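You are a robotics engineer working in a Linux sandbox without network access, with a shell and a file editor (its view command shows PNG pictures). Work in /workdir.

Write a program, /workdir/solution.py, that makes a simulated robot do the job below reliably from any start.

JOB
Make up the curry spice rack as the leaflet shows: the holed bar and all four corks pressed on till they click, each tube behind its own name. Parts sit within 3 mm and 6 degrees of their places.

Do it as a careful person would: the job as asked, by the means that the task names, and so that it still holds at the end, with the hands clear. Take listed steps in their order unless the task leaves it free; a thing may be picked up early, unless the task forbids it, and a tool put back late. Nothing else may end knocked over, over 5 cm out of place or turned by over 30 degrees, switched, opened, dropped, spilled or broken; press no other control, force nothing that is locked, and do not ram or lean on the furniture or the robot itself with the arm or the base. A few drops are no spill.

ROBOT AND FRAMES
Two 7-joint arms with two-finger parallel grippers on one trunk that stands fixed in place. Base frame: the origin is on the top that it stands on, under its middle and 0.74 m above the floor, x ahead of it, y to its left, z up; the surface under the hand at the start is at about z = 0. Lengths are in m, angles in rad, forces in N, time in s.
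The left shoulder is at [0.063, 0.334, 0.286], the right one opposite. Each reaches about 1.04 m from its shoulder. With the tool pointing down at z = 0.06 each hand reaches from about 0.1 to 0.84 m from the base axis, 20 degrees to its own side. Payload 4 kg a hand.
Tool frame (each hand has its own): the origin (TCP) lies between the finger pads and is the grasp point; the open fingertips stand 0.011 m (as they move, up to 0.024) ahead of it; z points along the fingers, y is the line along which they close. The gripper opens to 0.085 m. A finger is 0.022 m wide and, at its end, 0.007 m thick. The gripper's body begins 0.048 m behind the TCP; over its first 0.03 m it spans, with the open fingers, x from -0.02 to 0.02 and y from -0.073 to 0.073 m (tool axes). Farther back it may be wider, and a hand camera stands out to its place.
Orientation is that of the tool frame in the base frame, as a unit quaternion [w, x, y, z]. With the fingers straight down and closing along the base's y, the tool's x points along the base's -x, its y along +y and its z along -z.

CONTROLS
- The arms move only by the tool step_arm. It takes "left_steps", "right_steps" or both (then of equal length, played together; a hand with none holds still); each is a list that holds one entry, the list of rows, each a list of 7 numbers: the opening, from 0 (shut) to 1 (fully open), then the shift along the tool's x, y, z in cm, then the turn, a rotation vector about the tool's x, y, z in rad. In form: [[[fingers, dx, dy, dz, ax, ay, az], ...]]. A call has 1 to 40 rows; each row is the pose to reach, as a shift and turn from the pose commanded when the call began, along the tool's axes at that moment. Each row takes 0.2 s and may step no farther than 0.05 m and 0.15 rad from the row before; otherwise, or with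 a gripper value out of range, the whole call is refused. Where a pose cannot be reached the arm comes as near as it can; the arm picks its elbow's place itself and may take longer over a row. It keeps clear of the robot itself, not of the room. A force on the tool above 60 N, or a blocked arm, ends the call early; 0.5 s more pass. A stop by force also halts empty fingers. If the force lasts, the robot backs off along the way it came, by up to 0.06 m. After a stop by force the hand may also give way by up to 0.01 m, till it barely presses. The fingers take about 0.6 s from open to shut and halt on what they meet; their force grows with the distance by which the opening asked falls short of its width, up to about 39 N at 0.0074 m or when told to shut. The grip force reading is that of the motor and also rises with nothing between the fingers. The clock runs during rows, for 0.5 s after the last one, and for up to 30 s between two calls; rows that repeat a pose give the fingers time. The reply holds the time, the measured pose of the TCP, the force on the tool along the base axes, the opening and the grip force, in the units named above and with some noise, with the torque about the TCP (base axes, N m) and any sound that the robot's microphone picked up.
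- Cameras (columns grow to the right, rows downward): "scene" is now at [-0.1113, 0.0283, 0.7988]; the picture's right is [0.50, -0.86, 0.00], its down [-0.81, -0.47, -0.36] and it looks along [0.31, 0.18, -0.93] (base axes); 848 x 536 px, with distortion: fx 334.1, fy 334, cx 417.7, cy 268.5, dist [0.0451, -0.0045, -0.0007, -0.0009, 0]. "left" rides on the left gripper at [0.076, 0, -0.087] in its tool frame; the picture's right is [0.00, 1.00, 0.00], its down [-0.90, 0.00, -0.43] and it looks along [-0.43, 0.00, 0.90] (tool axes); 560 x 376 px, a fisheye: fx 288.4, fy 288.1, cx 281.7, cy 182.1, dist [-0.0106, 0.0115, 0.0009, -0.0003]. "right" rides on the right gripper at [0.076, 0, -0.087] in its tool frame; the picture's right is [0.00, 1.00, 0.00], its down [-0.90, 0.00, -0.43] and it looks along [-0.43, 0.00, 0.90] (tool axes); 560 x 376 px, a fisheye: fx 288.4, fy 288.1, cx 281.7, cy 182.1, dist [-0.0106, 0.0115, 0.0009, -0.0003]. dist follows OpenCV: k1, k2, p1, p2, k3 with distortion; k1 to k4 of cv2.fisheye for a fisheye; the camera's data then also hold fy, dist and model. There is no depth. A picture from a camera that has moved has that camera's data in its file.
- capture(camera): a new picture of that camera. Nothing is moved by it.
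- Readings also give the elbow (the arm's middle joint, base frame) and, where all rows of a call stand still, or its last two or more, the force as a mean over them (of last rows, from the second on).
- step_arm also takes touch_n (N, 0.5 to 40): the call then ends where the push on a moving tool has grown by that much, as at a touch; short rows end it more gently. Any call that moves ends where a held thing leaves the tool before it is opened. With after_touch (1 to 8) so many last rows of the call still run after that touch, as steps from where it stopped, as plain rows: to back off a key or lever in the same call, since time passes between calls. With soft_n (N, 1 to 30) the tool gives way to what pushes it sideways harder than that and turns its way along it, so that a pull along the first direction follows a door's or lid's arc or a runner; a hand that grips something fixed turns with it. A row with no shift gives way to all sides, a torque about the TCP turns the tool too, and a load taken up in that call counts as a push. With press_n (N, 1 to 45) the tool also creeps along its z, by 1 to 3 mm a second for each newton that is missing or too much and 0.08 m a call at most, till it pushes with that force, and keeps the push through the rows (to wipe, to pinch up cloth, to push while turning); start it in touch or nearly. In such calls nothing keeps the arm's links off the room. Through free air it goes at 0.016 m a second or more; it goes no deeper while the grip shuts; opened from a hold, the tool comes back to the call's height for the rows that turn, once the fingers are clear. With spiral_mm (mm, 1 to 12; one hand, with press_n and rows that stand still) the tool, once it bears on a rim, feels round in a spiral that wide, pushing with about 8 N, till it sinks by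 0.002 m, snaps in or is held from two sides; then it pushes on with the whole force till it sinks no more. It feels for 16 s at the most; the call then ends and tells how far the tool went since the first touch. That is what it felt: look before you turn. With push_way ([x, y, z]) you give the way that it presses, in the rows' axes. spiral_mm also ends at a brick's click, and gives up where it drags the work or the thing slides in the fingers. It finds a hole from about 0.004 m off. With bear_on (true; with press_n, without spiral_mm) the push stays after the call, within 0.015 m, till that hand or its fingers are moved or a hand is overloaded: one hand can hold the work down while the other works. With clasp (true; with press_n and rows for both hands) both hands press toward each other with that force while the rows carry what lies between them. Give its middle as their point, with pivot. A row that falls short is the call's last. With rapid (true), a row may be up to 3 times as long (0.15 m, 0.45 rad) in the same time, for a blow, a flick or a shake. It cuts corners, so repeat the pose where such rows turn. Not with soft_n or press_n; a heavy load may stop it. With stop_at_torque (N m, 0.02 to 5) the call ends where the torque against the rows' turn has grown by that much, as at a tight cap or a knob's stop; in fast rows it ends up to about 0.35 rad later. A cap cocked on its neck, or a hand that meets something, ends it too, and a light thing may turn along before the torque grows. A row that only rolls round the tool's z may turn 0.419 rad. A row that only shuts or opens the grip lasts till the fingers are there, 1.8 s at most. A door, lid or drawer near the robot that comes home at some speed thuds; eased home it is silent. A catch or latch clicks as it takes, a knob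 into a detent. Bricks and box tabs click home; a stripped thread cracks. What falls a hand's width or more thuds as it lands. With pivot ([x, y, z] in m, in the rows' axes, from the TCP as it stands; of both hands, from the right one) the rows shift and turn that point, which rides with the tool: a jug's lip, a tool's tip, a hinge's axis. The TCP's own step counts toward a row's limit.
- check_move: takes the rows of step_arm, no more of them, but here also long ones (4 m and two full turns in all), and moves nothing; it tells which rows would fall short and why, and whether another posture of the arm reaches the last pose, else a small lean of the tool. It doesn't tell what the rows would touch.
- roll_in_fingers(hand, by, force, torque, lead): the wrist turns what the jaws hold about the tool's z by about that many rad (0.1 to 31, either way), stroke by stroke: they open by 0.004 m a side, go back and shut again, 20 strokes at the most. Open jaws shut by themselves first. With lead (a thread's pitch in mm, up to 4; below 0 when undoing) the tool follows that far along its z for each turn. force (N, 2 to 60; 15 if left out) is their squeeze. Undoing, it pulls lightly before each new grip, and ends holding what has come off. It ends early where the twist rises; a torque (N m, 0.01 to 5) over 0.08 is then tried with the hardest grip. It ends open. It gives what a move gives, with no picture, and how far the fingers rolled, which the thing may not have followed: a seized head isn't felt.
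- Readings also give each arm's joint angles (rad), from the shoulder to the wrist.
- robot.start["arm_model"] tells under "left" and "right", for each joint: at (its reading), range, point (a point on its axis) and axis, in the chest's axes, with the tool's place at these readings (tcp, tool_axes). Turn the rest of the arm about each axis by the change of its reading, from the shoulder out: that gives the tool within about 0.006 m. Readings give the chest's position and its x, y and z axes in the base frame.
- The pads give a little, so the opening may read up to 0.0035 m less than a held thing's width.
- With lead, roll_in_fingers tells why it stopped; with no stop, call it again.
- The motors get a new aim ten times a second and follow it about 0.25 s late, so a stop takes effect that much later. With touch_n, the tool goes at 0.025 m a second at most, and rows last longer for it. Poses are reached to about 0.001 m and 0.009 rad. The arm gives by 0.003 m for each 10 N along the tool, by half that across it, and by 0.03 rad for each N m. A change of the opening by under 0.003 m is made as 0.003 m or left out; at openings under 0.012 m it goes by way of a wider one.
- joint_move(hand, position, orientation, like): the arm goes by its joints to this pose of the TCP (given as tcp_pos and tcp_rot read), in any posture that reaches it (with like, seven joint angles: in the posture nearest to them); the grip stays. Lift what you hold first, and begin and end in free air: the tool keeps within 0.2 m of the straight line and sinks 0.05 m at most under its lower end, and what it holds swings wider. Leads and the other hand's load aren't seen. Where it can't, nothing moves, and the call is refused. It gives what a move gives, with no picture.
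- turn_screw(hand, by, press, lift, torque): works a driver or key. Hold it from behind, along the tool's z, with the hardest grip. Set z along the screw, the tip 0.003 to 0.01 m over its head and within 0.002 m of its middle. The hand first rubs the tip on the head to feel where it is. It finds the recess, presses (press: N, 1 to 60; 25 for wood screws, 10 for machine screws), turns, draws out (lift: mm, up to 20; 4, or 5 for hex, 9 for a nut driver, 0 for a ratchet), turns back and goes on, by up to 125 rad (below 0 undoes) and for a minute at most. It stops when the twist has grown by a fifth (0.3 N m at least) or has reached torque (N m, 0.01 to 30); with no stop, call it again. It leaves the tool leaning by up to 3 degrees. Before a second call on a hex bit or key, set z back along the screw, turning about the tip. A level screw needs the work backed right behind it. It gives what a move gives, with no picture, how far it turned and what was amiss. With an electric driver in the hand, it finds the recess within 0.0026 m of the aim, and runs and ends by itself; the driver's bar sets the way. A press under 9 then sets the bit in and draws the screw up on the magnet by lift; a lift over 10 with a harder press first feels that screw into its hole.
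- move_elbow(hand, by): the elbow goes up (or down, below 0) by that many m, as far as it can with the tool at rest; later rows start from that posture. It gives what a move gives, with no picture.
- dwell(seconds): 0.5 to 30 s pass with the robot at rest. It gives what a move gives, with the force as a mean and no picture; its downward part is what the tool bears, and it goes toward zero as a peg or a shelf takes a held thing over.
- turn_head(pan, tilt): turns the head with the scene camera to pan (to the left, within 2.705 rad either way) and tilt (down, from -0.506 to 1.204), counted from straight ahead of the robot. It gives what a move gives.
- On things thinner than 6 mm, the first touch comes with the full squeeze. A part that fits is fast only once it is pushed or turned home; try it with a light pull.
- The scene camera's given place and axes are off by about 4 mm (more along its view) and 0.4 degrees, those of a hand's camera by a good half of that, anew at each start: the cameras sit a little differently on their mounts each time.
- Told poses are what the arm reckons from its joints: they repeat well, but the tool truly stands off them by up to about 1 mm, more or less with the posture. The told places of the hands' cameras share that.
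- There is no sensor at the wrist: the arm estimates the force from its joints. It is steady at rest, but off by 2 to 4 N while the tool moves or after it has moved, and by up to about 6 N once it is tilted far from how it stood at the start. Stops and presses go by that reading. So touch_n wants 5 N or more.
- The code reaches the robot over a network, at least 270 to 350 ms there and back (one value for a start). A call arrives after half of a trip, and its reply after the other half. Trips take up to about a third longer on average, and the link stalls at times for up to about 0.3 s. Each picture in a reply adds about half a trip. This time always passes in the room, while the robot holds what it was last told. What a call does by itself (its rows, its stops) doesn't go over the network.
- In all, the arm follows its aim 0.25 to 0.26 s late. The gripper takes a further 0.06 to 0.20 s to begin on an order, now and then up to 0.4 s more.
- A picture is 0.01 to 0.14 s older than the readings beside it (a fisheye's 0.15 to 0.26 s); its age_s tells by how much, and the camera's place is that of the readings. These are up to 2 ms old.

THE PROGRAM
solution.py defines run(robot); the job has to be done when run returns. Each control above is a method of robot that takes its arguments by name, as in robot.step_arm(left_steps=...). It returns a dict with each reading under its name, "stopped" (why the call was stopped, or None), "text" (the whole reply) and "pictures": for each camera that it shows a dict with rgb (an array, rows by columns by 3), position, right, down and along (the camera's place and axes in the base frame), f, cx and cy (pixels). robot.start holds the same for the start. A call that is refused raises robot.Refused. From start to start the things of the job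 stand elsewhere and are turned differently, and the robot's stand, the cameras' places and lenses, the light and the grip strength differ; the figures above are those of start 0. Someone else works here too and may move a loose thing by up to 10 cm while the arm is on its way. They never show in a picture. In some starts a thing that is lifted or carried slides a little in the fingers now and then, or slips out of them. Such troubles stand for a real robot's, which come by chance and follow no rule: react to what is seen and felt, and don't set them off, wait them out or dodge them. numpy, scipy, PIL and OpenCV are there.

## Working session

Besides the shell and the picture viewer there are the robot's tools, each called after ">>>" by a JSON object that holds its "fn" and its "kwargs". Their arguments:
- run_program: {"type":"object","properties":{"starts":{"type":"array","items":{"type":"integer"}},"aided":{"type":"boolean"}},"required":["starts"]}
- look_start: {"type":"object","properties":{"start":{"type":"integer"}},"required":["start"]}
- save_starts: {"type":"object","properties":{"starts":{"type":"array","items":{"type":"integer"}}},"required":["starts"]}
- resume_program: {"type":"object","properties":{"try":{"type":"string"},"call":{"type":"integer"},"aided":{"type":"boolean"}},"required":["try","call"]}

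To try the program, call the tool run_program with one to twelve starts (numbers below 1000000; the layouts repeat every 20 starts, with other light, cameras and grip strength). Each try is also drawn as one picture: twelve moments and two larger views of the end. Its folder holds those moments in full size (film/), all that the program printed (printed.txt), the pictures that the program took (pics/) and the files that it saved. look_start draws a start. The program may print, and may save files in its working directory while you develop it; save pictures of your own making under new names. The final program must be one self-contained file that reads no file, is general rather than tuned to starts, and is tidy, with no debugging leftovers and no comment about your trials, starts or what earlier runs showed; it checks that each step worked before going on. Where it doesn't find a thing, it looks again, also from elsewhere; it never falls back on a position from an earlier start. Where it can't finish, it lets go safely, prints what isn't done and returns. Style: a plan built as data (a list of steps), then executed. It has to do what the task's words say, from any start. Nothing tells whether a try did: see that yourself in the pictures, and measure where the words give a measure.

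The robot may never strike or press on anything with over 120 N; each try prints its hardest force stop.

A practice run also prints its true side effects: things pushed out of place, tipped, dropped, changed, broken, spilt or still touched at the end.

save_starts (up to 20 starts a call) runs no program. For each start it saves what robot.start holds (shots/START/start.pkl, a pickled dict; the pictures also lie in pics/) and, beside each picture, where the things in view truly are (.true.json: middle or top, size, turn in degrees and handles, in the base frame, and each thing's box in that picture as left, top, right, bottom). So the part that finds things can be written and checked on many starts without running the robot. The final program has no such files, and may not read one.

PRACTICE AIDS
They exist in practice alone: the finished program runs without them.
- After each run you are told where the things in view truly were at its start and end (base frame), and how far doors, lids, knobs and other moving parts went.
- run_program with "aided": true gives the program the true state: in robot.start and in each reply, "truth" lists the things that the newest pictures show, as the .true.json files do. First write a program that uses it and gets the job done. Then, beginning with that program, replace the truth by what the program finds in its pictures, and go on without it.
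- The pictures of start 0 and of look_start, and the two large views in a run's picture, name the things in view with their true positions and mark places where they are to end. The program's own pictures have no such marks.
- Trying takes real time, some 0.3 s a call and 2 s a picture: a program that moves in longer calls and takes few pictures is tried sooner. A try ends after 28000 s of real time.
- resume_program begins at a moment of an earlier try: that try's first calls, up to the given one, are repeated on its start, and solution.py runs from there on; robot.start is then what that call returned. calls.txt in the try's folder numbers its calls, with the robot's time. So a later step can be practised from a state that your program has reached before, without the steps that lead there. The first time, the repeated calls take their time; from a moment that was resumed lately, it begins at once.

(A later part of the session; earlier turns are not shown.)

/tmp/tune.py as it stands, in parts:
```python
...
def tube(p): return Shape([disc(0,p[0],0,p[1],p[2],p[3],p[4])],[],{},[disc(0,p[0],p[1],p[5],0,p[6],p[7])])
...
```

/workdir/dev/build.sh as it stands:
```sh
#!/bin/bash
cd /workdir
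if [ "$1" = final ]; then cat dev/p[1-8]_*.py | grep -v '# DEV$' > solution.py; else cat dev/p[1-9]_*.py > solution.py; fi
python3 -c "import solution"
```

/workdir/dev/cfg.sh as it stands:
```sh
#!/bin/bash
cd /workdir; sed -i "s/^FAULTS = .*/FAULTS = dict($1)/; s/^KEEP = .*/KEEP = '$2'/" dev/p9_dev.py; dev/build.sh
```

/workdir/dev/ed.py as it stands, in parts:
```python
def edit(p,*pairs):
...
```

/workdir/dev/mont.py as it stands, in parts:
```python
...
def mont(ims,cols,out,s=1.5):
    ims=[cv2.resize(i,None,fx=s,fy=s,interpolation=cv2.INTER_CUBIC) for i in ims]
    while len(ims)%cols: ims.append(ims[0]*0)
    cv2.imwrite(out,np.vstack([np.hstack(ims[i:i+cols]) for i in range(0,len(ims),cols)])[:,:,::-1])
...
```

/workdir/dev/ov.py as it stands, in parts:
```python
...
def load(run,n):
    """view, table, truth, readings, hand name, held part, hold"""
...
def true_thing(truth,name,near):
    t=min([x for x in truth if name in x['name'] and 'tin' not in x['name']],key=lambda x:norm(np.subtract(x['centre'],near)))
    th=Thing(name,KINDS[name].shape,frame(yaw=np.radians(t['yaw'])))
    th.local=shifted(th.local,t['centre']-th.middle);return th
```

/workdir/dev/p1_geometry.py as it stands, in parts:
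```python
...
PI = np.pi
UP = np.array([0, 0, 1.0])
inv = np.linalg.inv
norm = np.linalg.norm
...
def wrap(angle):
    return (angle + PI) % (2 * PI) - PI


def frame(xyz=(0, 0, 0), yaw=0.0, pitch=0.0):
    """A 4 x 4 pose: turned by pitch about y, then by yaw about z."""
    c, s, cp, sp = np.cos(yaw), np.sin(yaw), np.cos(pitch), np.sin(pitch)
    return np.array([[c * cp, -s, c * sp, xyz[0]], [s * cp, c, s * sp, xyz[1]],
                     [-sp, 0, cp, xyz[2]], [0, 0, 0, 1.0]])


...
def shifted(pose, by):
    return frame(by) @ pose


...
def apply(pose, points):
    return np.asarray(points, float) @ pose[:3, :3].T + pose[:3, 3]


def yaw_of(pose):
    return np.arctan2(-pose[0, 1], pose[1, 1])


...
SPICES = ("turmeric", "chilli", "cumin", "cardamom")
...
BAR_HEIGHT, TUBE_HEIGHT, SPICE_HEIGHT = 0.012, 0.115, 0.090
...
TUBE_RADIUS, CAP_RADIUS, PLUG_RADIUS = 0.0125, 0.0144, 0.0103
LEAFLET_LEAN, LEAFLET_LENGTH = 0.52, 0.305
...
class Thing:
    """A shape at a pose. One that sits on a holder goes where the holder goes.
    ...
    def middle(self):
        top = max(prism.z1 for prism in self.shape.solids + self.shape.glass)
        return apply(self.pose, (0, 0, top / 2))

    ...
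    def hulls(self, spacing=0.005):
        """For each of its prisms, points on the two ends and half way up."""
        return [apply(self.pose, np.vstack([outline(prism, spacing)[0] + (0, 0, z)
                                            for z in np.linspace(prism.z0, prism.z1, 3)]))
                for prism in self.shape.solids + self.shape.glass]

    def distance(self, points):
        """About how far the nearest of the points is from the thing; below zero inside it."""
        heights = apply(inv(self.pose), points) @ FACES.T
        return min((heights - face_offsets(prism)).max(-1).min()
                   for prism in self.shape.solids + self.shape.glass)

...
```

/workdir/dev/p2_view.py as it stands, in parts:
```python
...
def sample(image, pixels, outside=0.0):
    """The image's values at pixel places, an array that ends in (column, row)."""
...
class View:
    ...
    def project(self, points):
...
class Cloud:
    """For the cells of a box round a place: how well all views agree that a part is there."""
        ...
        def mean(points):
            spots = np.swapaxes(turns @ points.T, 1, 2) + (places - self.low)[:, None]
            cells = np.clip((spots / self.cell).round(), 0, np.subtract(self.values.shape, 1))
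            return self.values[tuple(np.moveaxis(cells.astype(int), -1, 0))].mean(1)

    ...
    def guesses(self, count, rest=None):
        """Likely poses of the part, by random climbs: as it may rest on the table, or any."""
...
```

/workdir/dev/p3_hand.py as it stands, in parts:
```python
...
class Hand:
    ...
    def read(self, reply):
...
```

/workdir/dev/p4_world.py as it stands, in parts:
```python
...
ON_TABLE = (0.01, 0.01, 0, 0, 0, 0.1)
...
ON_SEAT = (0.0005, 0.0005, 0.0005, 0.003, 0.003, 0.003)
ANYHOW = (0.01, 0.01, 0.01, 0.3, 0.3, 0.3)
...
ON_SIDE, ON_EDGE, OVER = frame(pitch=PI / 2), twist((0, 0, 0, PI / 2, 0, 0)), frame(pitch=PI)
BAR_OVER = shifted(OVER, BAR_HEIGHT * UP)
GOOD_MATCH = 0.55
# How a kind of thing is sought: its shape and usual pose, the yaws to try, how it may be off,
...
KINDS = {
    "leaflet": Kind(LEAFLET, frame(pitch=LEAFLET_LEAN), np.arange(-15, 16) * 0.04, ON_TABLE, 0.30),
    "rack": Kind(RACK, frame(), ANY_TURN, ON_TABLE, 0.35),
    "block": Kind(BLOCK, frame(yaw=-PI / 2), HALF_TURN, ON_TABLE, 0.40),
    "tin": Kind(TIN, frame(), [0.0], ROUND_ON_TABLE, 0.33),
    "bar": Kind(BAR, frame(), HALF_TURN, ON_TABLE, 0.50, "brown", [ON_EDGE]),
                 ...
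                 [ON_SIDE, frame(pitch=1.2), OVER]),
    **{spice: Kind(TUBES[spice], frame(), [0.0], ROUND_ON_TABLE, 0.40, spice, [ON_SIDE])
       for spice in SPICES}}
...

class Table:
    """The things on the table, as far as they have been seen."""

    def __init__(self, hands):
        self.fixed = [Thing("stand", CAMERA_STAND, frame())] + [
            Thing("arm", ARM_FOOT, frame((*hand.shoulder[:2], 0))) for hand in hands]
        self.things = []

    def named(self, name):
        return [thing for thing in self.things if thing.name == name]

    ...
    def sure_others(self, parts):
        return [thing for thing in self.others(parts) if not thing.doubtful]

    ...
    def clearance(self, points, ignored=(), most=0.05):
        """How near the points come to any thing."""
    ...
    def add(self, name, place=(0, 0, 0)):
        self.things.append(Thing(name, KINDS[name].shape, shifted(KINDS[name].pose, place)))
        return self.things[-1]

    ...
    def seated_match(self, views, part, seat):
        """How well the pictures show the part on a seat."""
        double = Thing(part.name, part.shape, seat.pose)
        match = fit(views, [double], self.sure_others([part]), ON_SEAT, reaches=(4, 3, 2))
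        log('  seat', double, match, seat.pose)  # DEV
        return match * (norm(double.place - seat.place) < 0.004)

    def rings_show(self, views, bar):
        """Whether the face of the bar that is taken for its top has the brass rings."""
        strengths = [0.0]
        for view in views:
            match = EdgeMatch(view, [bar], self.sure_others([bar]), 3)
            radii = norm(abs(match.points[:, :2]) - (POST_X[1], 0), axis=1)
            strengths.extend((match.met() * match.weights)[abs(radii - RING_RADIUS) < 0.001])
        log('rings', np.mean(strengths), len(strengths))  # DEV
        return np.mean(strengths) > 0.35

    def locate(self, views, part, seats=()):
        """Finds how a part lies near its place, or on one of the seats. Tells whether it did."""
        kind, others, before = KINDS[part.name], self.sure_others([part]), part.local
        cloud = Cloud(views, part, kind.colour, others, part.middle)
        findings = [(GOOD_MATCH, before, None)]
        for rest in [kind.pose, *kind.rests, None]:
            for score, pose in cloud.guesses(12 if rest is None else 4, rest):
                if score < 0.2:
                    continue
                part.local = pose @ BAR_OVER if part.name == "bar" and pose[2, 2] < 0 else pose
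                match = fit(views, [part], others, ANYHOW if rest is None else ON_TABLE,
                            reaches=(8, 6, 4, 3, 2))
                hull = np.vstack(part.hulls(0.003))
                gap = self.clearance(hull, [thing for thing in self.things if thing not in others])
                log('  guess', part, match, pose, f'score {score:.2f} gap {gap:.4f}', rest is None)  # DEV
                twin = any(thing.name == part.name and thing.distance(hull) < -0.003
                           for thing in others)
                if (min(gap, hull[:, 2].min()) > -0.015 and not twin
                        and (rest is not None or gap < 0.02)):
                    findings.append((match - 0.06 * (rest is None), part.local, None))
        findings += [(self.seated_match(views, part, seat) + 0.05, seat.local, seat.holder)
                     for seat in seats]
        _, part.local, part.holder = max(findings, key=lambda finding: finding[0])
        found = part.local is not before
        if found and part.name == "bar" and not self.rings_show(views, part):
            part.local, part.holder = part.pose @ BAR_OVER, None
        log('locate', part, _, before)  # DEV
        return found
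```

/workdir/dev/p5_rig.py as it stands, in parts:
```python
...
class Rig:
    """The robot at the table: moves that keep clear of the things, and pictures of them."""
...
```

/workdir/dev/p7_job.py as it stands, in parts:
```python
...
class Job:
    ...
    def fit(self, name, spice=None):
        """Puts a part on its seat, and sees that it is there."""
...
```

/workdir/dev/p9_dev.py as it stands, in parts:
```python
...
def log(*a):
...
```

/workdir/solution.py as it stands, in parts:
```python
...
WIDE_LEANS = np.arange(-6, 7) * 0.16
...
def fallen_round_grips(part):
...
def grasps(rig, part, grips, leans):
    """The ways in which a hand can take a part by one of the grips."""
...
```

View /tmp/m.png

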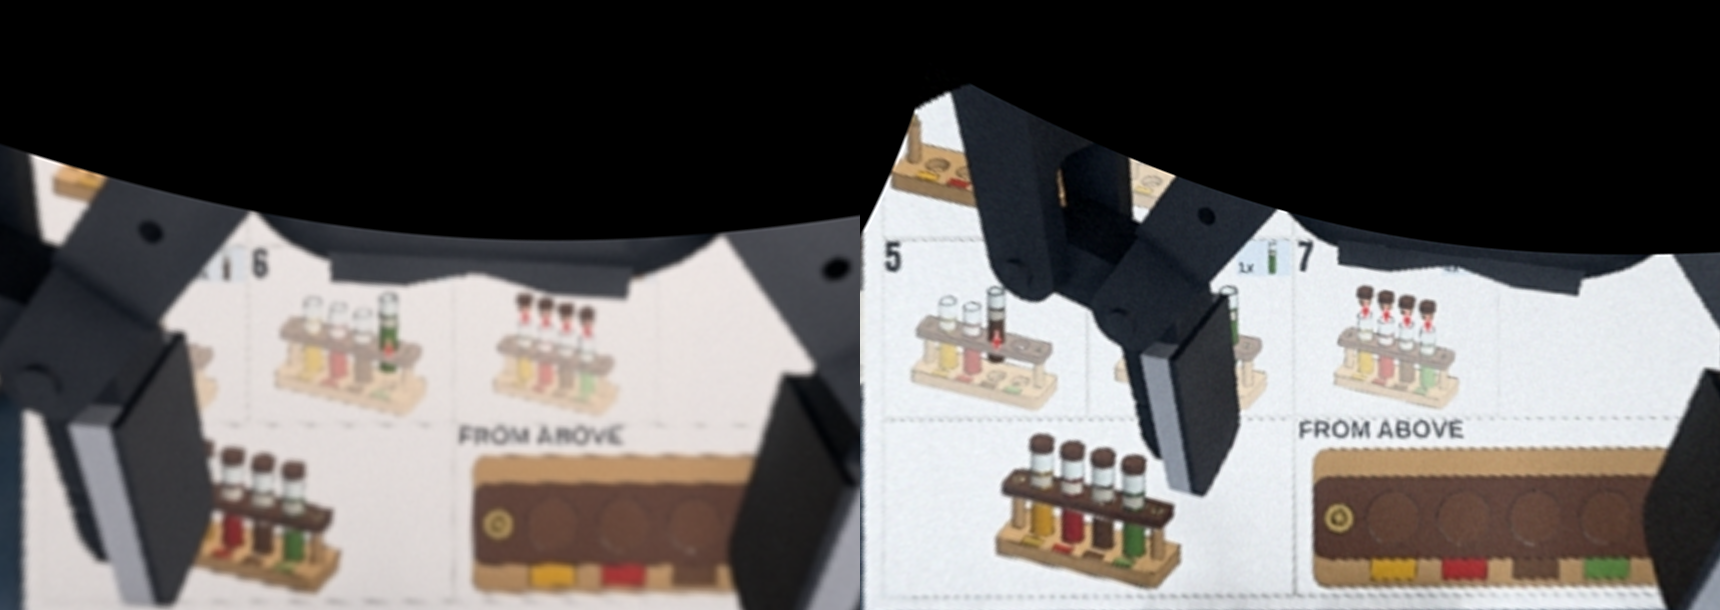

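```bash
cd /workdir && sed -n 55,129p dev/p1_geometry.py && sed -n '/^class Thing/,/^def gripper_shape/p' dev/p1_geometry.py; grep -E "(held|seat) (chilli|cardamom)" runs/011_start5/log.txt runs/011_start6/log.txt runs/010_start4/log.txt | sed -E 's/runs.(.{10}).*\[([0-9]+) [0-9]+s\] +([a-z]+ [a-z]+).*(yaw [-0-9.]+).*/\1 \2 \3 \4/'
```

```text
def apply(pose, points):
    return np.asarray(points, float) @ pose[:3, :3].T + pose[:3, 3]


def yaw_of(pose):
    return np.arctan2(-pose[0, 1], pose[1, 1])


def turn_of(pose):
    return Rotation.from_matrix(pose[:3, :3]).as_rotvec()


# ---------------------------------------------------------------- the parts

# An upright prism: middle (x, y), half sides a and b, corner radius r, from z0 to z1.
# Its lower and upper edges are rounded by fillet0 and fillet1. Where glass bends the light,
# the far side of the upper edge shows higher by beyond.
Prism = namedtuple("Prism", "x y a b r z0 z1 fillet0 fillet1 beyond", defaults=(0, 0, 0))
# Solids hide what is behind them, glass does not; marks (holes, patches) show at their z1.
# spots tells, by colour, points that have that colour.
Shape = namedtuple("Shape", "solids marks spots glass", defaults=([], {}, []))


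def disc(x, radius, z0, z1, *edges):
    return Prism(x, 0, radius, radius, radius, z0, z1, *edges)


def grid(xs, ys, z):
    return [(x, y, z) for x in xs for y in ys]


def circle(radius, z, count=8):
    return [(radius * np.cos(a), radius * np.sin(a), z) for a in np.arange(count) * 2 * PI / count]


def border(a, b, z):
    return grid(np.linspace(-0.8, 0.8, 5) * a, (-b, b), z) + grid((-a, a), (-b / 3, 0, b / 3), z)


SPICES = ("turmeric", "chilli", "cumin", "cardamom")
HOLE_X = (-0.057, -0.019, 0.019, 0.057)
WEB_X = (-0.076, -0.038, 0, 0.038, 0.076)
POST_X = (-0.086, 0.086)
BLOCK_X = (-0.078, -0.026, 0.026, 0.078)
PATCH_Y = -0.027
RACK_TOP, POCKET_FLOOR, POST_TOP, PIN_TOP = 0.022, 0.012, 0.070, 0.080
BLOCK_TOP, BLOCK_FLOOR = 0.030, 0.005
BAR_HEIGHT, TUBE_HEIGHT, SPICE_HEIGHT = 0.012, 0.115, 0.090
CORK_HEIGHT, PLUG_HEIGHT = 0.026, 0.013
BAR_WIDTH, WEB_WIDTH, RING_RADIUS = 0.044, 0.023, 0.0078
TUBE_RADIUS, CAP_RADIUS, PLUG_RADIUS = 0.0125, 0.0144, 0.0103
LEAFLET_LEAN, LEAFLET_LENGTH = 0.52, 0.305

RACK = Shape(
    [Prism(0, 0, 0.100, 0.037, 0.008, 0, RACK_TOP)]
    + [disc(x, 0.0075, RACK_TOP, POST_TOP) for x in POST_X],
    [disc(x, 0.0133, POCKET_FLOOR, RACK_TOP) for x in HOLE_X]
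    + [Prism(x, PATCH_Y, 0.012, 0.006, 0, RACK_TOP, RACK_TOP) for x in HOLE_X],
    {"pine": grid(WEB_X + (-0.094, 0.094), (-0.029, -0.015, 0.015, 0.029), RACK_TOP),
     "brown": grid(HOLE_X, (-0.004, 0.004), RACK_TOP),
     "table": border(0.115, 0.052, 0.012),
     **{spice: grid((x - 0.005, x + 0.005), (PATCH_Y,), RACK_TOP)
        for spice, x in zip(SPICES, HOLE_X)}})
BAR = Shape(
    [Prism(0, 0, 0.100, BAR_WIDTH / 2, 0.0085, 0, BAR_HEIGHT, 0.0006, 0.0006)],
    [disc(x, 0.0134, 0, BAR_HEIGHT) for x in HOLE_X]
    + [disc(x, r, BAR_HEIGHT, BAR_HEIGHT) for x in POST_X for r in (0.0038, RING_RADIUS)],
    {"brown": grid(WEB_X + (-0.094, 0.094), (-0.015, 0.015), BAR_HEIGHT),
     "shade": grid(HOLE_X, (-0.003, 0.003), BAR_HEIGHT / 2),
     "table": border(0.110, 0.032, BAR_HEIGHT / 2)})
BLOCK = Shape(
    [Prism(0, 0, 0.1103, 0.0301, 0.004, 0, BLOCK_TOP)], [],
    {"pale": border(0.102, 0.022, BLOCK_TOP), "table": border(0.126, 0.046, 0.018)})
class Thing:
    """A shape at a pose. One that sits on a holder goes where the holder goes.

    A doubtful thing has to be looked at again before it is relied on.
    """

    def __init__(self, name, shape, pose, holder=None):
        self.name, self.shape = name, shape
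        self.local, self.holder = pose, holder
        self.doubtful = False

    @property
    def pose(self):
        return self.local if self.holder is None else self.holder.pose @ self.local

    @property
    def place(self):
        return self.pose[:3, 3]

    @property
    def middle(self):
        top = max(prism.z1 for prism in self.shape.solids + self.shape.glass)
        return apply(self.pose, (0, 0, top / 2))

    @property
    def stands(self):
        """Whether it sits in a holder, or upright on the table."""
        return self.holder is not None or (self.pose[2, 2] > 0.999 and abs(self.place[2]) < 0.002)

    def hulls(self, spacing=0.005):
        """For each of its prisms, points on the two ends and half way up."""
        return [apply(self.pose, np.vstack([outline(prism, spacing)[0] + (0, 0, z)
                                            for z in np.linspace(prism.z0, prism.z1, 3)]))
                for prism in self.shape.solids + self.shape.glass]

    def distance(self, points):
        """About how far the nearest of the points is from the thing; below zero inside it."""
        heights = apply(inv(self.pose), points) @ FACES.T
        return min((heights - face_offsets(prism)).max(-1).min()
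                   for prism in self.shape.solids + self.shape.glass)

    def hides(self, eye, points, grown):
        """Which of the points the thing, grown by that much, hides from the eye."""
        back = inv(self.pose)
        start = apply(back, points) @ FACES.T
        slope = apply(back, eye) @ FACES.T - start + 1e-12
        hidden = np.zeros(len(start), bool)
        for solid in self.shape.solids:
            cross = (face_offsets(solid) + grown - start) / slope
            hidden |= (np.where(slope < 0, cross, 0).max(1, initial=0)
                       < np.where(slope > 0, cross, 1).min(1, initial=1))
        return hidden

    def edges(self, eye):
        """Points on the edges that would show from the eye, and their directions."""
        pose = self.pose
        eye = apply(inv(pose), eye)
        points, directions = [], []
        for prism in self.shape.solids + self.shape.glass + self.shape.marks:
            solid = prism not in self.shape.marks
            ring, outward = outline(prism)
            sight = eye - ring - prism.z1 * UP
            wall = (prism.z1 - prism.z0) * (sight * outward).sum(1) / (sight ** 2).sum(1)
            wall = wall if solid else -wall
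            # Of a wall that is seen at a graze, only the outer edge can be told.
            distinct = (wall <= 0) | (wall > 0.014)
            ends = [(prism.z1 + prism.beyond * (wall[:, None] < 0), prism.fillet1, UP)]
            if prism in self.shape.solids:
                ends.append((prism.z0, prism.fillet0, -UP))
            for z, fillet, face in ends:
                along = np.cross(UP, outward)
                sight = eye - ring - z * UP
                face_shows = sight @ face > 0
                contour = (abs(sight[:, 2:]) * outward
                           + abs((sight * outward).sum(1, keepdims=True)) * face)
                normal = np.where((face_shows != (wall > 0))[:, None], contour, outward + face)
                inset = fillet * (outward + face - normal / norm(normal, axis=1, keepdims=True))
                keep = distinct | ~face_shows
                points.append((ring + z * UP - inset)[keep])
                directions.append(along[keep])
            away = eye[:2] - (prism.x, prism.y)
            if solid and prism.a == prism.r and norm(away) > 1.2 * prism.r:
                heights = np.arange(prism.z0 + 0.003, prism.z1 - 0.001, 0.0025)
                for sign in (-1, 1):
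                    angle = np.arctan2(away[1], away[0]) + sign * np.arccos(prism.r / norm(away))
                    foot = (prism.x + prism.r * np.cos(angle), prism.r * np.sin(angle), 0)
                    points.append(foot + heights[:, None] * UP)
                    directions.append(np.tile(UP, (len(heights), 1)))
        return apply(pose, np.vstack(points)), np.vstack(directions) @ pose[:3, :3].T


def tip_reach(opening):
    """How far the fingertips stand ahead of the TCP at an opening."""
    return 0.057 * np.sqrt(1 - (opening / 0.114 - 0.103) ** 2) - 0.0327


def gripper_shape(opening):
011_start5 118 held chilli yaw 0.1
011_start5 120 held chilli yaw 0.6
011_start5 125 seat chilli yaw 6.3
011_start5 169 held cardamom yaw -0.2
011_start5 171 held cardamom yaw -0.3
011_start5 176 held cardamom yaw -0.8
011_start5 181 seat cardamom yaw -1.0
011_start6 109 held chilli yaw 0.2
011_start6 111 held chilli yaw 0.2
011_start6 116 seat chilli yaw 0.3
011_start6 156 held cardamom yaw -0.9
011_start6 158 held cardamom yaw 0.1
011_start6 163 seat cardamom yaw 5.4
010_start4 114 held chilli yaw 0.7
010_start4 116 held chilli yaw 0.7
010_start4 160 held cardamom yaw 0.7
010_start4 162 held cardamom yaw 0.5
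```

```bash
cd /workdir && cat > /tmp/l.py <<'E'
import sys; sys.path.append('/workdir/dev')
from ov import *
solution.log=lambda *a:None
best=[]
for r in sorted(glob.glob('/workdir/runs/011*')):
    for f in sorted(glob.glob(r+'/cap[0-4][0-9][0-9].pkl')):
        n=int(f.split('cap')[-1][:-4])
        l,o=pickle.load(open(f,'rb'));h=list(o['pictures'])[0]
        if h=='scene' or n<46: continue
        p=o['pictures'][h]
        for t in o.get('truth') or []:
            if 'tube' in t['name']:
                c=np.add(t['centre'],(0,0,.022));d=p['position']-c;fr=frame(yaw=np.radians(t['yaw']))[:3,1]*-1
                best.append((d@fr/norm(d)**2,r,n,t['name'][:-5]))
best.sort(reverse=True)
ims=[]
for sp in SPICES:
  for _,r,n,name in [b for b in best if b[3]==sp][:6:2]:
    v,tb,truth,*_=load(r,n);T=true_thing(truth,name,(0,0,0))
    fit([v],[T],[x for x in tb.things if x.name!=name],(.001,.001,0,.003,.003,0),reaches=(3,2))
    A,Z=np.meshgrid(np.radians(np.linspace(-120,120,481))-PI/2,np.linspace(.1,.06,201))
    P=apply(T.pose,np.stack([.0126*np.cos(A),.0126*np.sin(A),Z],-1).reshape(-1,3)).reshape(*A.shape,3)
    im=cv2.remap(v.lens['rgb'],v.project(P).astype(np.float32),None,cv2.INTER_CUBIC)
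    im[::50,::3]=(255,0,255);im[::3,::60]=(255,0,255)
    ims.append(im)
mont(ims,3,'/tmp/m.png',1)
E
python3 /tmp/l.py
```

```text
(no output)
```

View /tmp/m.png

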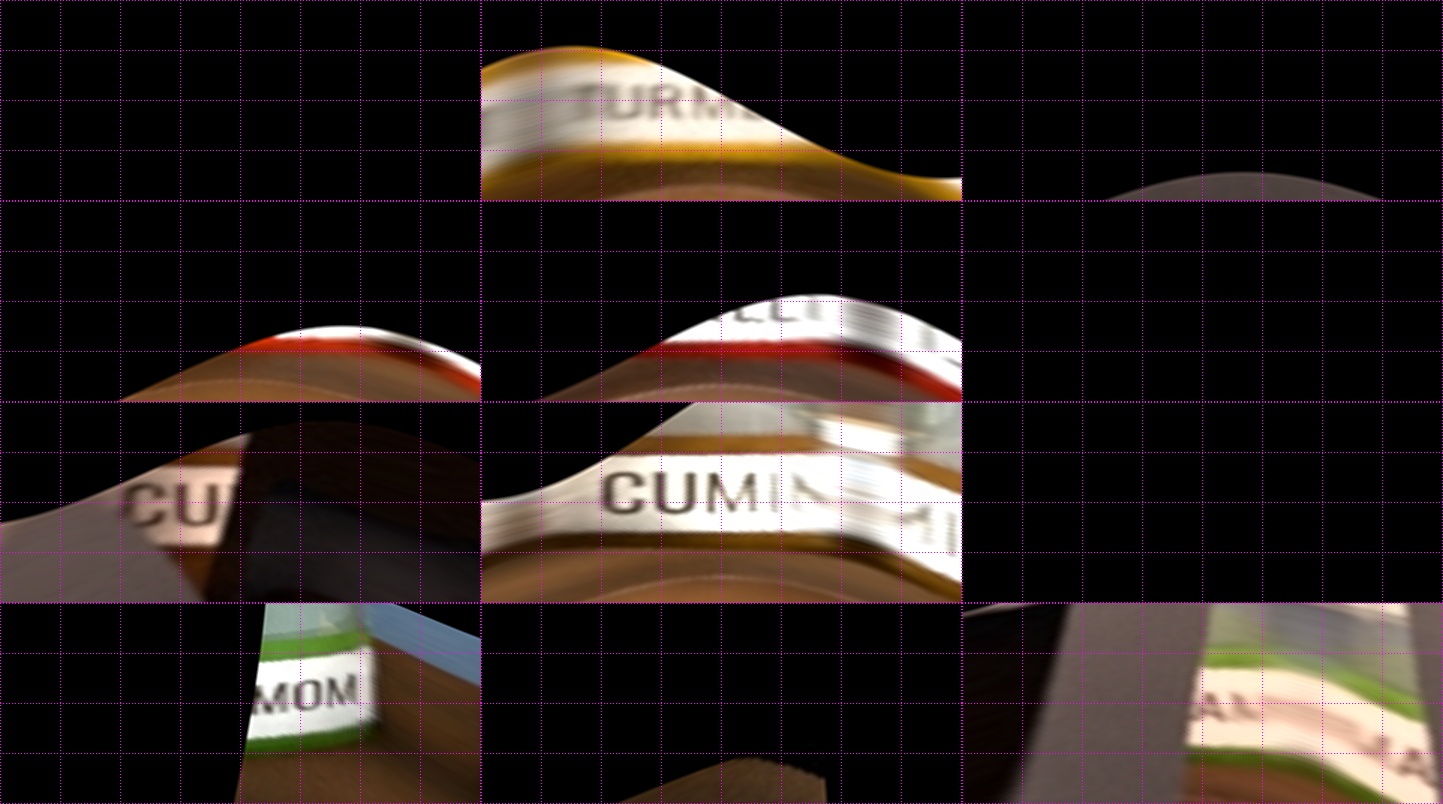

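```bash
cd /workdir && cat > /tmp/l.py <<'E'
import sys; sys.path.append('/workdir/dev')
from ov import *
solution.log=lambda *a:None
ims=[]
for r in sorted(glob.glob('/workdir/runs/011_start[2358]')):
  for line in open(r+'/log.txt'):
    m=re.match(r'\[(\d+) .*seat (turmeric|chilli|cumin|cardamom)',line)
    if not m: continue
    n,name=int(m[1]),m[2]
    v,tb,truth,*_=load(r,n);T=true_thing(truth,name,(0,0,0))
    fit([v],[T],[x for x in tb.things if x.name!=name],(.001,.001,0,.003,.003,0),reaches=(3,2))
    e=apply(inv(T.pose),v.eye);s=np.sign(e[0])
    A,Z=np.meshgrid(np.radians(np.linspace(0,180,361))*s-PI/2,np.linspace(.1,.06,201))
    P=apply(T.pose,np.stack([.0126*np.cos(A),.0126*np.sin(A),Z],-1).reshape(-1,3)).reshape(*A.shape,3)
    im=cv2.remap(v.lens['rgb'],v.project(P).astype(np.float32),None,cv2.INTER_CUBIC)
    im[::50,::3]=(255,0,255);im[::3,::60]=(255,0,255)
    cv2.putText(im,f'{s} {np.degrees(np.arctan2(abs(e[0]),-e[1])):.0f}',(3,15),0,.5,(0,255,255))
    ims.append(im)
mont(ims,4,'/tmp/m.png',1)
E
python3 /tmp/l.py
```

```text
(no output)
```

View /tmp/m.png

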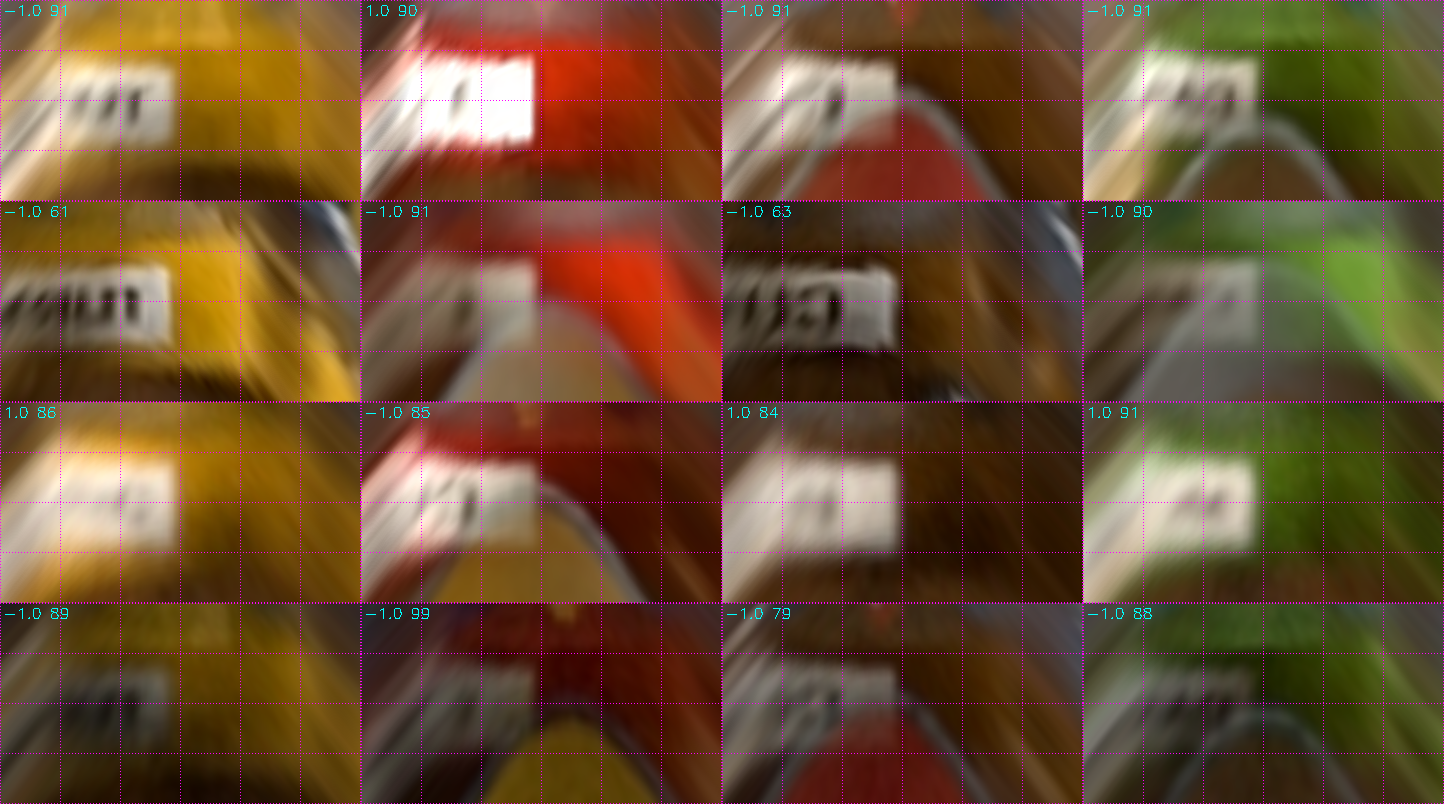

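```bash
cd /workdir/dev && sed -n 1,55p p1_geometry.py && cat ed.py && cat > /tmp/e.py <<'E'
import sys; sys.path.append('/workdir/dev')
from ed import edit
edit('p1_geometry.py',("LEAFLET_LEAN, LEAFLET_LENGTH = 0.52, 0.305\n","""LEAFLET_LEAN, LEAFLET_LENGTH = 0.52, 0.305
# A tube's label goes this far round it to either side of its front, at these heights.
LABEL_SPAN, LABEL_HEIGHTS = 1.51, np.linspace(0.080, 0.086, 5)
"""))
edit('p4_world.py',
("""    def rings_show(""",'''    def label_turn(self, view, tube):
        """By how much the white label of a seated tube is turned from the front."""
        double = Thing(tube.name, tube.shape, tube.pose)
        fit([view], [double], self.sure_others([tube]), ON_SEAT, reaches=(4, 3, 2))
        x, y, _ = apply(inv(double.pose), view.eye)
        angles = np.arctan2(x, -y) + np.linspace(-0.9, 0.9, 101)
        ring = TUBE_RADIUS * np.column_stack([np.sin(angles), -np.cos(angles), 0 * angles])
        band = apply(double.pose, [ring + z * UP for z in LABEL_HEIGHTS])
        colours = sample(view.rgb, view.project(band)).mean(0) + 1
        blue, turns = colours[:, 2], np.linspace(-PI, PI, 721)
        inside = LABEL_SPAN - abs(wrap(angles - turns[:, None]))
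        fill = np.sign(inside) @ (blue / colours.max(1) - 0.6) / len(angles)
        edge = np.diff(np.tanh(inside / 0.05)) @ np.diff(blue) / blue.max()
        return turns[np.argmax(fill + 5 * edge)]

    def rings_show('''),
(("        for rest in [kind.pose, *kind.rests, None]:","        findings += [(self.seated"),'''        for rest in [kind.pose, *kind.rests, None]:
            poses = [pose for score, pose in cloud.guesses(12 if rest is None else 4, rest)
                     if score > 0.2]
            if part.name in SPICES:
                poses += [pose @ SPICE_OVER for pose in poses if abs(pose[2, 2]) < 1 - 1e-6]
            for pose in poses:
                part.local = pose @ BAR_OVER if part.name == "bar" and pose[2, 2] < 0 else pose
                match = fit(views, [part], others, ANYHOW if rest is None else ON_TABLE,
                            reaches=(8, 6, 4, 3, 2))
                hull = np.vstack(part.hulls(0.003))
                gap = self.clearance(hull, [thing for thing in self.things if thing not in others])
                log('  guess', part, match, pose, f'gap {gap:.4f}', rest is None)  # DEV
                twin = any(thing.name == part.name and thing.distance(hull) < -0.003
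                           for thing in others)
                if (min(gap, hull[:, 2].min()) > -0.015 and not twin
                        and (rest is not None or gap < 0.02)):
                    findings.append((match - 0.06 * (rest is None), part.local, None))
'''),
("BAR_OVER = shifted(OVER, BAR_HEIGHT * UP)\n","BAR_OVER, SPICE_OVER = shifted(OVER, BAR_HEIGHT * UP), shifted(OVER, SPICE_HEIGHT * UP)\n"),
("0.40, spice, [ON_SIDE])","0.40, spice, [ON_SIDE, OVER])"))
E
python3 /tmp/e.py; sed -n '/def locate/,$p' p4_world.py | tail -14; ./cfg.sh "" ""
```

```text
"""Makes up the curry spice rack: the holed bar, the four tubes, the four corks.

The scene camera finds the things roughly, by colour. The hand cameras, which are
first calibrated on the rack, measure them finely by fitting their edges.
"""
import itertools
from collections import namedtuple
from functools import lru_cache

import cv2
import numpy as np
from scipy.optimize import least_squares
from scipy.spatial.transform import Rotation

PI = np.pi
UP = np.array([0, 0, 1.0])
inv = np.linalg.inv
norm = np.linalg.norm


# ---------------------------------------------------------------- geometry

def wrap(angle):
    return (angle + PI) % (2 * PI) - PI


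def frame(xyz=(0, 0, 0), yaw=0.0, pitch=0.0):
    """A 4 x 4 pose: turned by pitch about y, then by yaw about z."""
    c, s, cp, sp = np.cos(yaw), np.sin(yaw), np.cos(pitch), np.sin(pitch)
    return np.array([[c * cp, -s, c * sp, xyz[0]], [s * cp, c, s * sp, xyz[1]],
                     [-sp, 0, cp, xyz[2]], [0, 0, 0, 1.0]])


def twist(values):
    """The pose made of a shift (three values) and a rotation vector (three more)."""
    pose = frame(values[:3])
    pose[:3, :3] = cv2.Rodrigues(np.array(values[3:], float))[0]
    return pose


def shifted(pose, by):
    return frame(by) @ pose


def nudged(pose, values):
    """The pose shifted along, and turned in place about, the base axes."""
    moved = shifted(pose, values[:3])
    moved[:3, :3] = twist(values)[:3, :3] @ pose[:3, :3]
    return moved


def about(pivot, move):
    """The move, with its turn made about the pivot."""
    return frame(pivot) @ move @ frame(np.negative(pivot))

def edit(p,*pairs):
    p='/workdir/dev/'+p
    s=open(p).read()
    for a,b in pairs:
        if isinstance(a,tuple):
            assert s.count(a[0])==1,(p,a[0],s.count(a[0]))
            i=s.index(a[0]);j=s.index(a[1],i)
            s=s[:i]+b+s[j:]
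            continue
        assert s.count(a)==1,(p,a,s.count(a))
        s=s.replace(a,b)
    open(p,'w').write(s)
                           for thing in others)
                if (min(gap, hull[:, 2].min()) > -0.015 and not twin
                        and (rest is not None or gap < 0.02)):
                    findings.append((match - 0.06 * (rest is None), part.local, None))
        findings += [(self.seated_match(views, part, seat) + 0.05, seat.local, seat.holder)
                     for seat in seats]
        _, part.local, part.holder = max(findings, key=lambda finding: finding[0])
        found = part.local is not before
        if found and part.name == "bar" and not self.rings_show(views, part):
            part.local, part.holder = part.pose @ BAR_OVER, None
        log('locate', part, _, before)  # DEV
        return found
```

```bash
cd /workdir && cat > dev/t_label.py <<'E'
import sys; sys.path.append('/workdir/dev')
from ov import *
solution.log=lambda *a:None
E=[]
for r in sorted(glob.glob('/workdir/runs/'+sys.argv[1])):
  out=[]
  for line in open(r+'/log.txt'):
    m=re.match(r'\[(\d+) .*seat (turmeric|chilli|cumin|cardamom) q=0.[6-9].* 0.0(7|69) *\] d',line)
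    if not m: continue
    n,name=int(m[1]),m[2]
    v,tb,truth,*_=load(r,n)
    if not truth: continue
    T=true_thing(truth,name,(0,0,0));tube=tb.named(name)[0]
    if tube.holder is None: continue
    tr=np.degrees(wrap(yaw_of(T.pose)-yaw_of(tube.pose)));est=np.degrees(tb.label_turn(v,tube))
    out.append(f'{n}:{tr:.0f}/{est-tr:+.1f}');E.append(est-tr)
  print(r[-11:],*out)
print(np.std(np.clip(E,-5,5)))
E
python3 dev/t_label.py '01[1-6]*'
```

```text
/011_start0 101:-0/-0.4 124:0/+0.7 148:-180/+360.0 171:0/-0.2
/011_start2 95:-0/-0.3 117:0/-0.8 139:-0/+1.5 171:-0/-0.5
/011_start3 95:0/-0.9 118:0/+0.3 146:0/+0.6 168:1/+0.5
/011_start4 99:0/+0.3 121:1/-1.6 159:0/+0.8 182:-0/+0.9
/011_start5 102:5/+1.1 125:-6/+0.3 153:7/+1.1 181:1/-1.0
/011_start6 94:-0/-0.5 116:-0/-0.2 140:7/-1.7 163:-5/-0.7
/011_start7 99:1/-0.1 122:-0/+0.9 145:-3/-0.2 168:9/+0.4
/011_start8 96:0/+2.0 118:9/+1.9 140:-11/+1.9 162:-1/+2.5
/011_start9 96:0/+0.6 118:0/-0.9 142:-0/+1.5 165:-0/-0.7
012_start20
012_start21
012_start22
012_start24
012_start25
012_start27
013_start20
014_start20
015_start21
015_start22
015_start23
015_start24
015_start27
015_start29
016_start21 125:11/+2.4
016_start22 501:-114/+65.2
016_start23 125:145/-0.4 242:88/+48.1
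016_start26
016_start28 158:13/+2.8 277:59/+70.8
1.7279874095988996
```

```bash
cd /workdir && cat > dev/t_loc.py <<'E'
import sys; sys.path.append('/workdir/dev')
from ov import *
import os
G=[]
def lg(*a):
    if 'guess' in a[0]: G.append((a[2]-.06*a[5],a[1].middle.copy(),a[1].pose[2,2]))
solution.log=lg
for r in sorted(glob.glob('/workdir/runs/'+sys.argv[2])):
  caps=sorted(int(f.split('cap')[-1][:-4]) for f in glob.glob(r+'/cap*.pkl'));k=0
  for line in open(r+'/log.txt'):
    m=re.match(r'\[(\d+) .*locate (%s) '%sys.argv[1],line)
    if not m: continue
    k+=1
    if k>int(sys.argv[3]): break
    n,name=int(m[1]),m[2]
    ns=[c for c in caps if c<=n][-3:]
    L=[load(r,c) for c in ns];tb,truth=L[-1][1:3]
    if not truth: continue
    part=[t for t in tb.named(name) if t.doubtful][:1]
    if not part: continue
    part=part[0];G.clear()
    ok=tb.locate([l[0] for l in L],part)
    t=min([x for l in L for x in l[2] if name in x['name'] and 'tin' not in x['name']],key=lambda x:norm(x['centre']-part.middle))
    right=lambda g:norm(g[1]-t['centre'])<.005 and abs(g[2]-np.cos(np.radians(t['tilt'])))<.3
    print(r[-11:],n,name,ok,t['tilt'],'err',round(norm(part.middle-t['centre'])*1000),'right',round(max([g[0] for g in G if right(g)]+[0]),2),'wrong',round(max([g[0] for g in G if not right(g)]+[0]),2),flush=True)
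E
(python3 dev/t_loc.py "turmeric|cardamom" '016_start2[12]' 14 > /tmp/a.txt &  python3 dev/t_loc.py "turmeric|cardamom" '016_start2[368]' 7 > /tmp/b.txt; wait); cat /tmp/a.txt /tmp/b.txt
```

```text
016_start21 103 turmeric False 0 err 6 right 0 wrong 0.78
016_start21 153 cardamom True 90 err 1 right 0.83 wrong 0.72
016_start21 167 cardamom True 90 err 1 right 0.8 wrong 0.73
016_start21 195 cardamom True 90 err 1 right 0.7 wrong 0.55
016_start21 226 cardamom True 90 err 1 right 0.76 wrong 0.59
016_start21 257 cardamom True 90 err 1 right 0.72 wrong 0.59
016_start21 288 cardamom True 90 err 1 right 0.71 wrong 0.6
016_start21 315 cardamom True 90 err 1 right 0.69 wrong 0.6
016_start21 344 cardamom True 90 err 1 right 0.71 wrong 0.59
016_start21 375 cardamom True 90 err 1 right 0.67 wrong 0.58
016_start21 406 cardamom True 90 err 1 right 0.72 wrong 0.58
016_start21 437 cardamom True 90 err 1 right 0.71 wrong 0.58
016_start21 468 cardamom True 90 err 1 right 0.74 wrong 0.57
016_start21 499 cardamom True 90 err 1 right 0.72 wrong 0.59
016_start22 103 turmeric True 90 err 1 right 0.81 wrong 0.77
016_start22 112 turmeric True 90 err 23 right 0.69 wrong 0.74
016_start22 139 turmeric True 90 err 1 right 0.71 wrong 0.54
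016_start22 169 turmeric True 90 err 2 right 0.74 wrong 0.55
016_start22 199 turmeric True 90 err 1 right 0.74 wrong 0.57
016_start22 221 turmeric True 90 err 2 right 0.71 wrong 0.58
016_start22 230 turmeric True 90 err 3 right 0.72 wrong 0.64
016_start22 257 turmeric True 90 err 1 right 0.72 wrong 0.56
016_start22 286 turmeric True 90 err 1 right 0.74 wrong 0.6
016_start22 316 turmeric True 90 err 2 right 0.75 wrong 0.59
016_start22 343 turmeric True 180 err 1 right 0.83 wrong 0.72
016_start22 420 cardamom True 0 err 24 right 0.76 wrong 0.82
016_start22 441 cardamom True 0 err 26 right 0.76 wrong 0.78
016_start22 450 cardamom True 0 err 31 right 0 wrong 0.68
016_start23 103 turmeric True 0 err 1 right 0.87 wrong 0.82
016_start23 155 cardamom True 90 err 1 right 0.82 wrong 0.52
016_start23 167 cardamom True 90 err 0 right 0.71 wrong 0.5
016_start23 194 cardamom True 90 err 1 right 0.71 wrong 0.52
016_start23 221 cardamom True 0 err 1 right 0.87 wrong 0.83
016_start26 117 turmeric True 90 err 23 right 0.7 wrong 0.83
016_start26 126 turmeric True 90 err 24 right 0.69 wrong 0.78
016_start26 152 turmeric True 90 err 1 right 0.67 wrong 0.57
016_start26 178 turmeric True 90 err 1 right 0.61 wrong 0.56
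016_start26 203 turmeric True 90 err 2 right 0.6 wrong 0.55
016_start26 229 turmeric True 90 err 2 right 0.63 wrong 0.54
016_start26 254 turmeric True 90 err 2 right 0.65 wrong 0.56
016_start28 136 turmeric True 0 err 1 right 0.84 wrong 0.79
016_start28 186 cardamom True 90 err 1 right 0.79 wrong 0.48
016_start28 199 cardamom True 90 err 1 right 0.71 wrong 0.54
016_start28 228 cardamom True 90 err 2 right 0.62 wrong 0.59
016_start28 255 cardamom True 0 err 1 right 0.8 wrong 0.72
```

```bash
cd /workdir/dev && cat > /tmp/e.py <<'E'
import sys; sys.path.append('/workdir/dev')
from ed import edit
s=open('/workdir/dev/p4_world.py').read()
s=s[:s.index("    def locate(")]+'''    def loose_poses(self, views, part):
        """The poses near its place in which the pictures may show a part: (match, pose)."""
        kind, others = KINDS[part.name], self.sure_others([part])
        double = Thing(part.name, part.shape, part.pose)
        cloud = Cloud(views, part, kind.colour, others, part.middle)
        for rest in [kind.pose, *kind.rests, None]:
            poses = [pose for score, pose in cloud.guesses(12 if rest is None else 4, rest)
                     if score > 0.2]
            if part.name in SPICES:
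                poses += [pose @ SPICE_OVER for pose in poses if rest is None or rest is ON_SIDE]
            for pose in poses:
                double.local = pose @ BAR_OVER if part.name == "bar" and pose[2, 2] < 0 else pose
                match = fit(views, [double], others, ANYHOW if rest is None else ON_TABLE,
                            reaches=(8, 6, 4, 3, 2))
                hull = np.vstack(double.hulls(0.003))
                gap = self.clearance(hull, [thing for thing in self.things if thing not in others])
                log('  guess', double, match, pose, f'gap {gap:.4f}', rest is None)  # DEV
                twin = any(thing.name == part.name and thing.distance(hull) < -0.003
                           for thing in others)
                if (min(gap, hull[:, 2].min()) > (-0.008 if part.name in SPICES else -0.015)
                        and not twin and (rest is not None or gap < 0.02)):
                    yield match - 0.06 * (rest is None), double.local

    def locate(self, views, part, seats=()):
        """Finds how a part lies near its place, or on one of the seats. Tells whether it did."""
        findings = [(match, Thing(part.name, None, pose))
                    for match, pose in self.loose_poses(views, part)]
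        findings += [(self.seated_match(views, part, seat) + 0.05, seat) for seat in seats]
        findings = [(match + 0.3 * spice_at_foot(views, spot), spot)
                    for match, spot in findings if match > GOOD_MATCH]
        if findings:
            _, spot = max(findings, key=lambda finding: finding[0])
            part.local, part.holder = spot.local, spot.holder
            if part.name == "bar" and not self.rings_show(views, part):
                part.local, part.holder = part.pose @ BAR_OVER, None
            log('locate', part, _, part.local)  # DEV
        return bool(findings)


'''
s=s.replace('''class Table:''','''def spice_at_foot(views, tube):
    """How well the pictures show spice, not label or glass, where a tube would have its foot."""
    if tube.name not in SPICES:
        return 0.0
    foot = apply(tube.pose, [0.006 * UP, 0.012 * UP])
    return np.mean([sample(view.colours[tube.name], view.project(foot)) for view in views])


class Table:''')
open('/workdir/dev/p4_world.py','w').write(s)
E
python3 /tmp/e.py; ./cfg.sh "" ""; cd ..; (python3 dev/t_loc.py "turmeric|cardamom" '016_start22' 14 > /tmp/a.txt &  python3 dev/t_loc.py "turmeric|cardamom" '016_start2[1368]' 4 > /tmp/b.txt; wait); cat /tmp/a.txt /tmp/b.txt | awk '$7>3'; cat /tmp/a.txt /tmp/b.txt | wc -l
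```

```text
016_start22 450 cardamom True 0 err 31 right 0 wrong 0.68
016_start21 103 turmeric False 0 err 6 right 0 wrong 0.78
30
```

```bash
cd /workdir && cat > /tmp/f.py <<'E'
import sys; sys.path.append('/workdir/dev')
from ov import *
solution.log=lambda *a:None
class R: pass
r=R();r.start=pickle.load(open('/workdir/shots/1/start.pkl','rb'))
rig=Rig(r);h=rig.hands[0];rig.hands=[h]
for name,z in (('turmeric',.0125),('cork',.0144)):
  for rad in (.3,.35,.41,.5,.58):
    row=[]
    for a in range(-180,180,15):
        az=-.9;place=h.shoulder*[1,1,0]+rad*np.array([np.cos(az),np.sin(az),0])+z*UP
        t=Thing(name,KINDS[name].shape,frame(yaw=az+PI+np.radians(a))@ON_SIDE);t.local=shifted(t.local,place-t.middle)
        gs=list(grasps(rig,t,list(fallen_round_grips(t)),WIDE_LEANS))
        row.append(f'{min(g.cost for g in gs):4.1f}' if gs else '   -')
    print(name[:4],rad,*row)
print('         ',*[f'{a:4d}' for a in range(-180,180,15)])
E
python3 /tmp/f.py
```

```text
turm 0.3  2.6  2.6  2.6  2.6  2.7  2.7  2.7  2.7  3.4    -    -    -    -    -    -    -    -    -  5.1  3.0  2.7  2.6  2.6  2.6
turm 0.35  2.7  2.7  2.7  2.6  2.7  2.7  2.7  2.7  2.7  4.8    -    -    -    -    -    -  5.3  4.4  3.1  2.8  2.6  2.6  2.6  2.7
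turm 0.41  3.1  3.1  3.0  2.9  2.7  2.7  2.7  2.7  2.7  2.7    -    -    -    -    -  3.2  3.2  3.1  2.9  2.7  2.6  2.8  2.9  3.0
turm 0.5    -    -  3.5  3.4  3.2  3.0  2.7  2.7  2.7  2.6  2.6  2.7  3.1  2.8  2.7  2.8  2.9  2.8  2.7  2.9  3.1  3.3  3.5    -
turm 0.58    -    -    -    -    -  3.4  3.1  2.8  2.7  2.6  2.6  2.6  2.6  2.6  2.7  2.7  2.7  2.8  3.1  3.4    -    -    -    -
cork 0.3  2.6  2.6  2.6  2.6  2.7  2.7  2.7  2.7  3.5    -    -    -    -    -    -    -    -    -  5.2  3.0  2.7  2.6  2.6  2.6
cork 0.35  2.8  2.7  2.7  2.7  2.7  2.7  2.7  2.7  2.7  4.9    -    -    -    -    -    -  7.3  4.4  3.1  2.9  2.6  2.6  2.6  2.7
cork 0.41  3.1  3.1  3.0  2.9  2.7  2.7  2.7  2.7  2.7  2.7    -    -    -    -    -  3.2  3.2  3.1  2.9  2.7  2.6  2.8  3.0  3.1
cork 0.5    -    -  3.6  3.4  3.2  3.0  2.7  2.7  2.7  2.6  2.6  2.8  3.2  2.9  2.7  2.8  2.9  2.8  2.7  2.9  3.2  3.3  3.5    -
cork 0.58    -    -    -    -    -  3.4  3.2  2.8  2.7  2.6  2.6  2.6  2.6  2.6  2.7  2.7  2.7  2.8  3.1  3.4    -    -    -    -
          -180 -165 -150 -135 -120 -105  -90  -75  -60  -45  -30  -15    0   15   30   45   60   75   90  105  120  135  150  165
```

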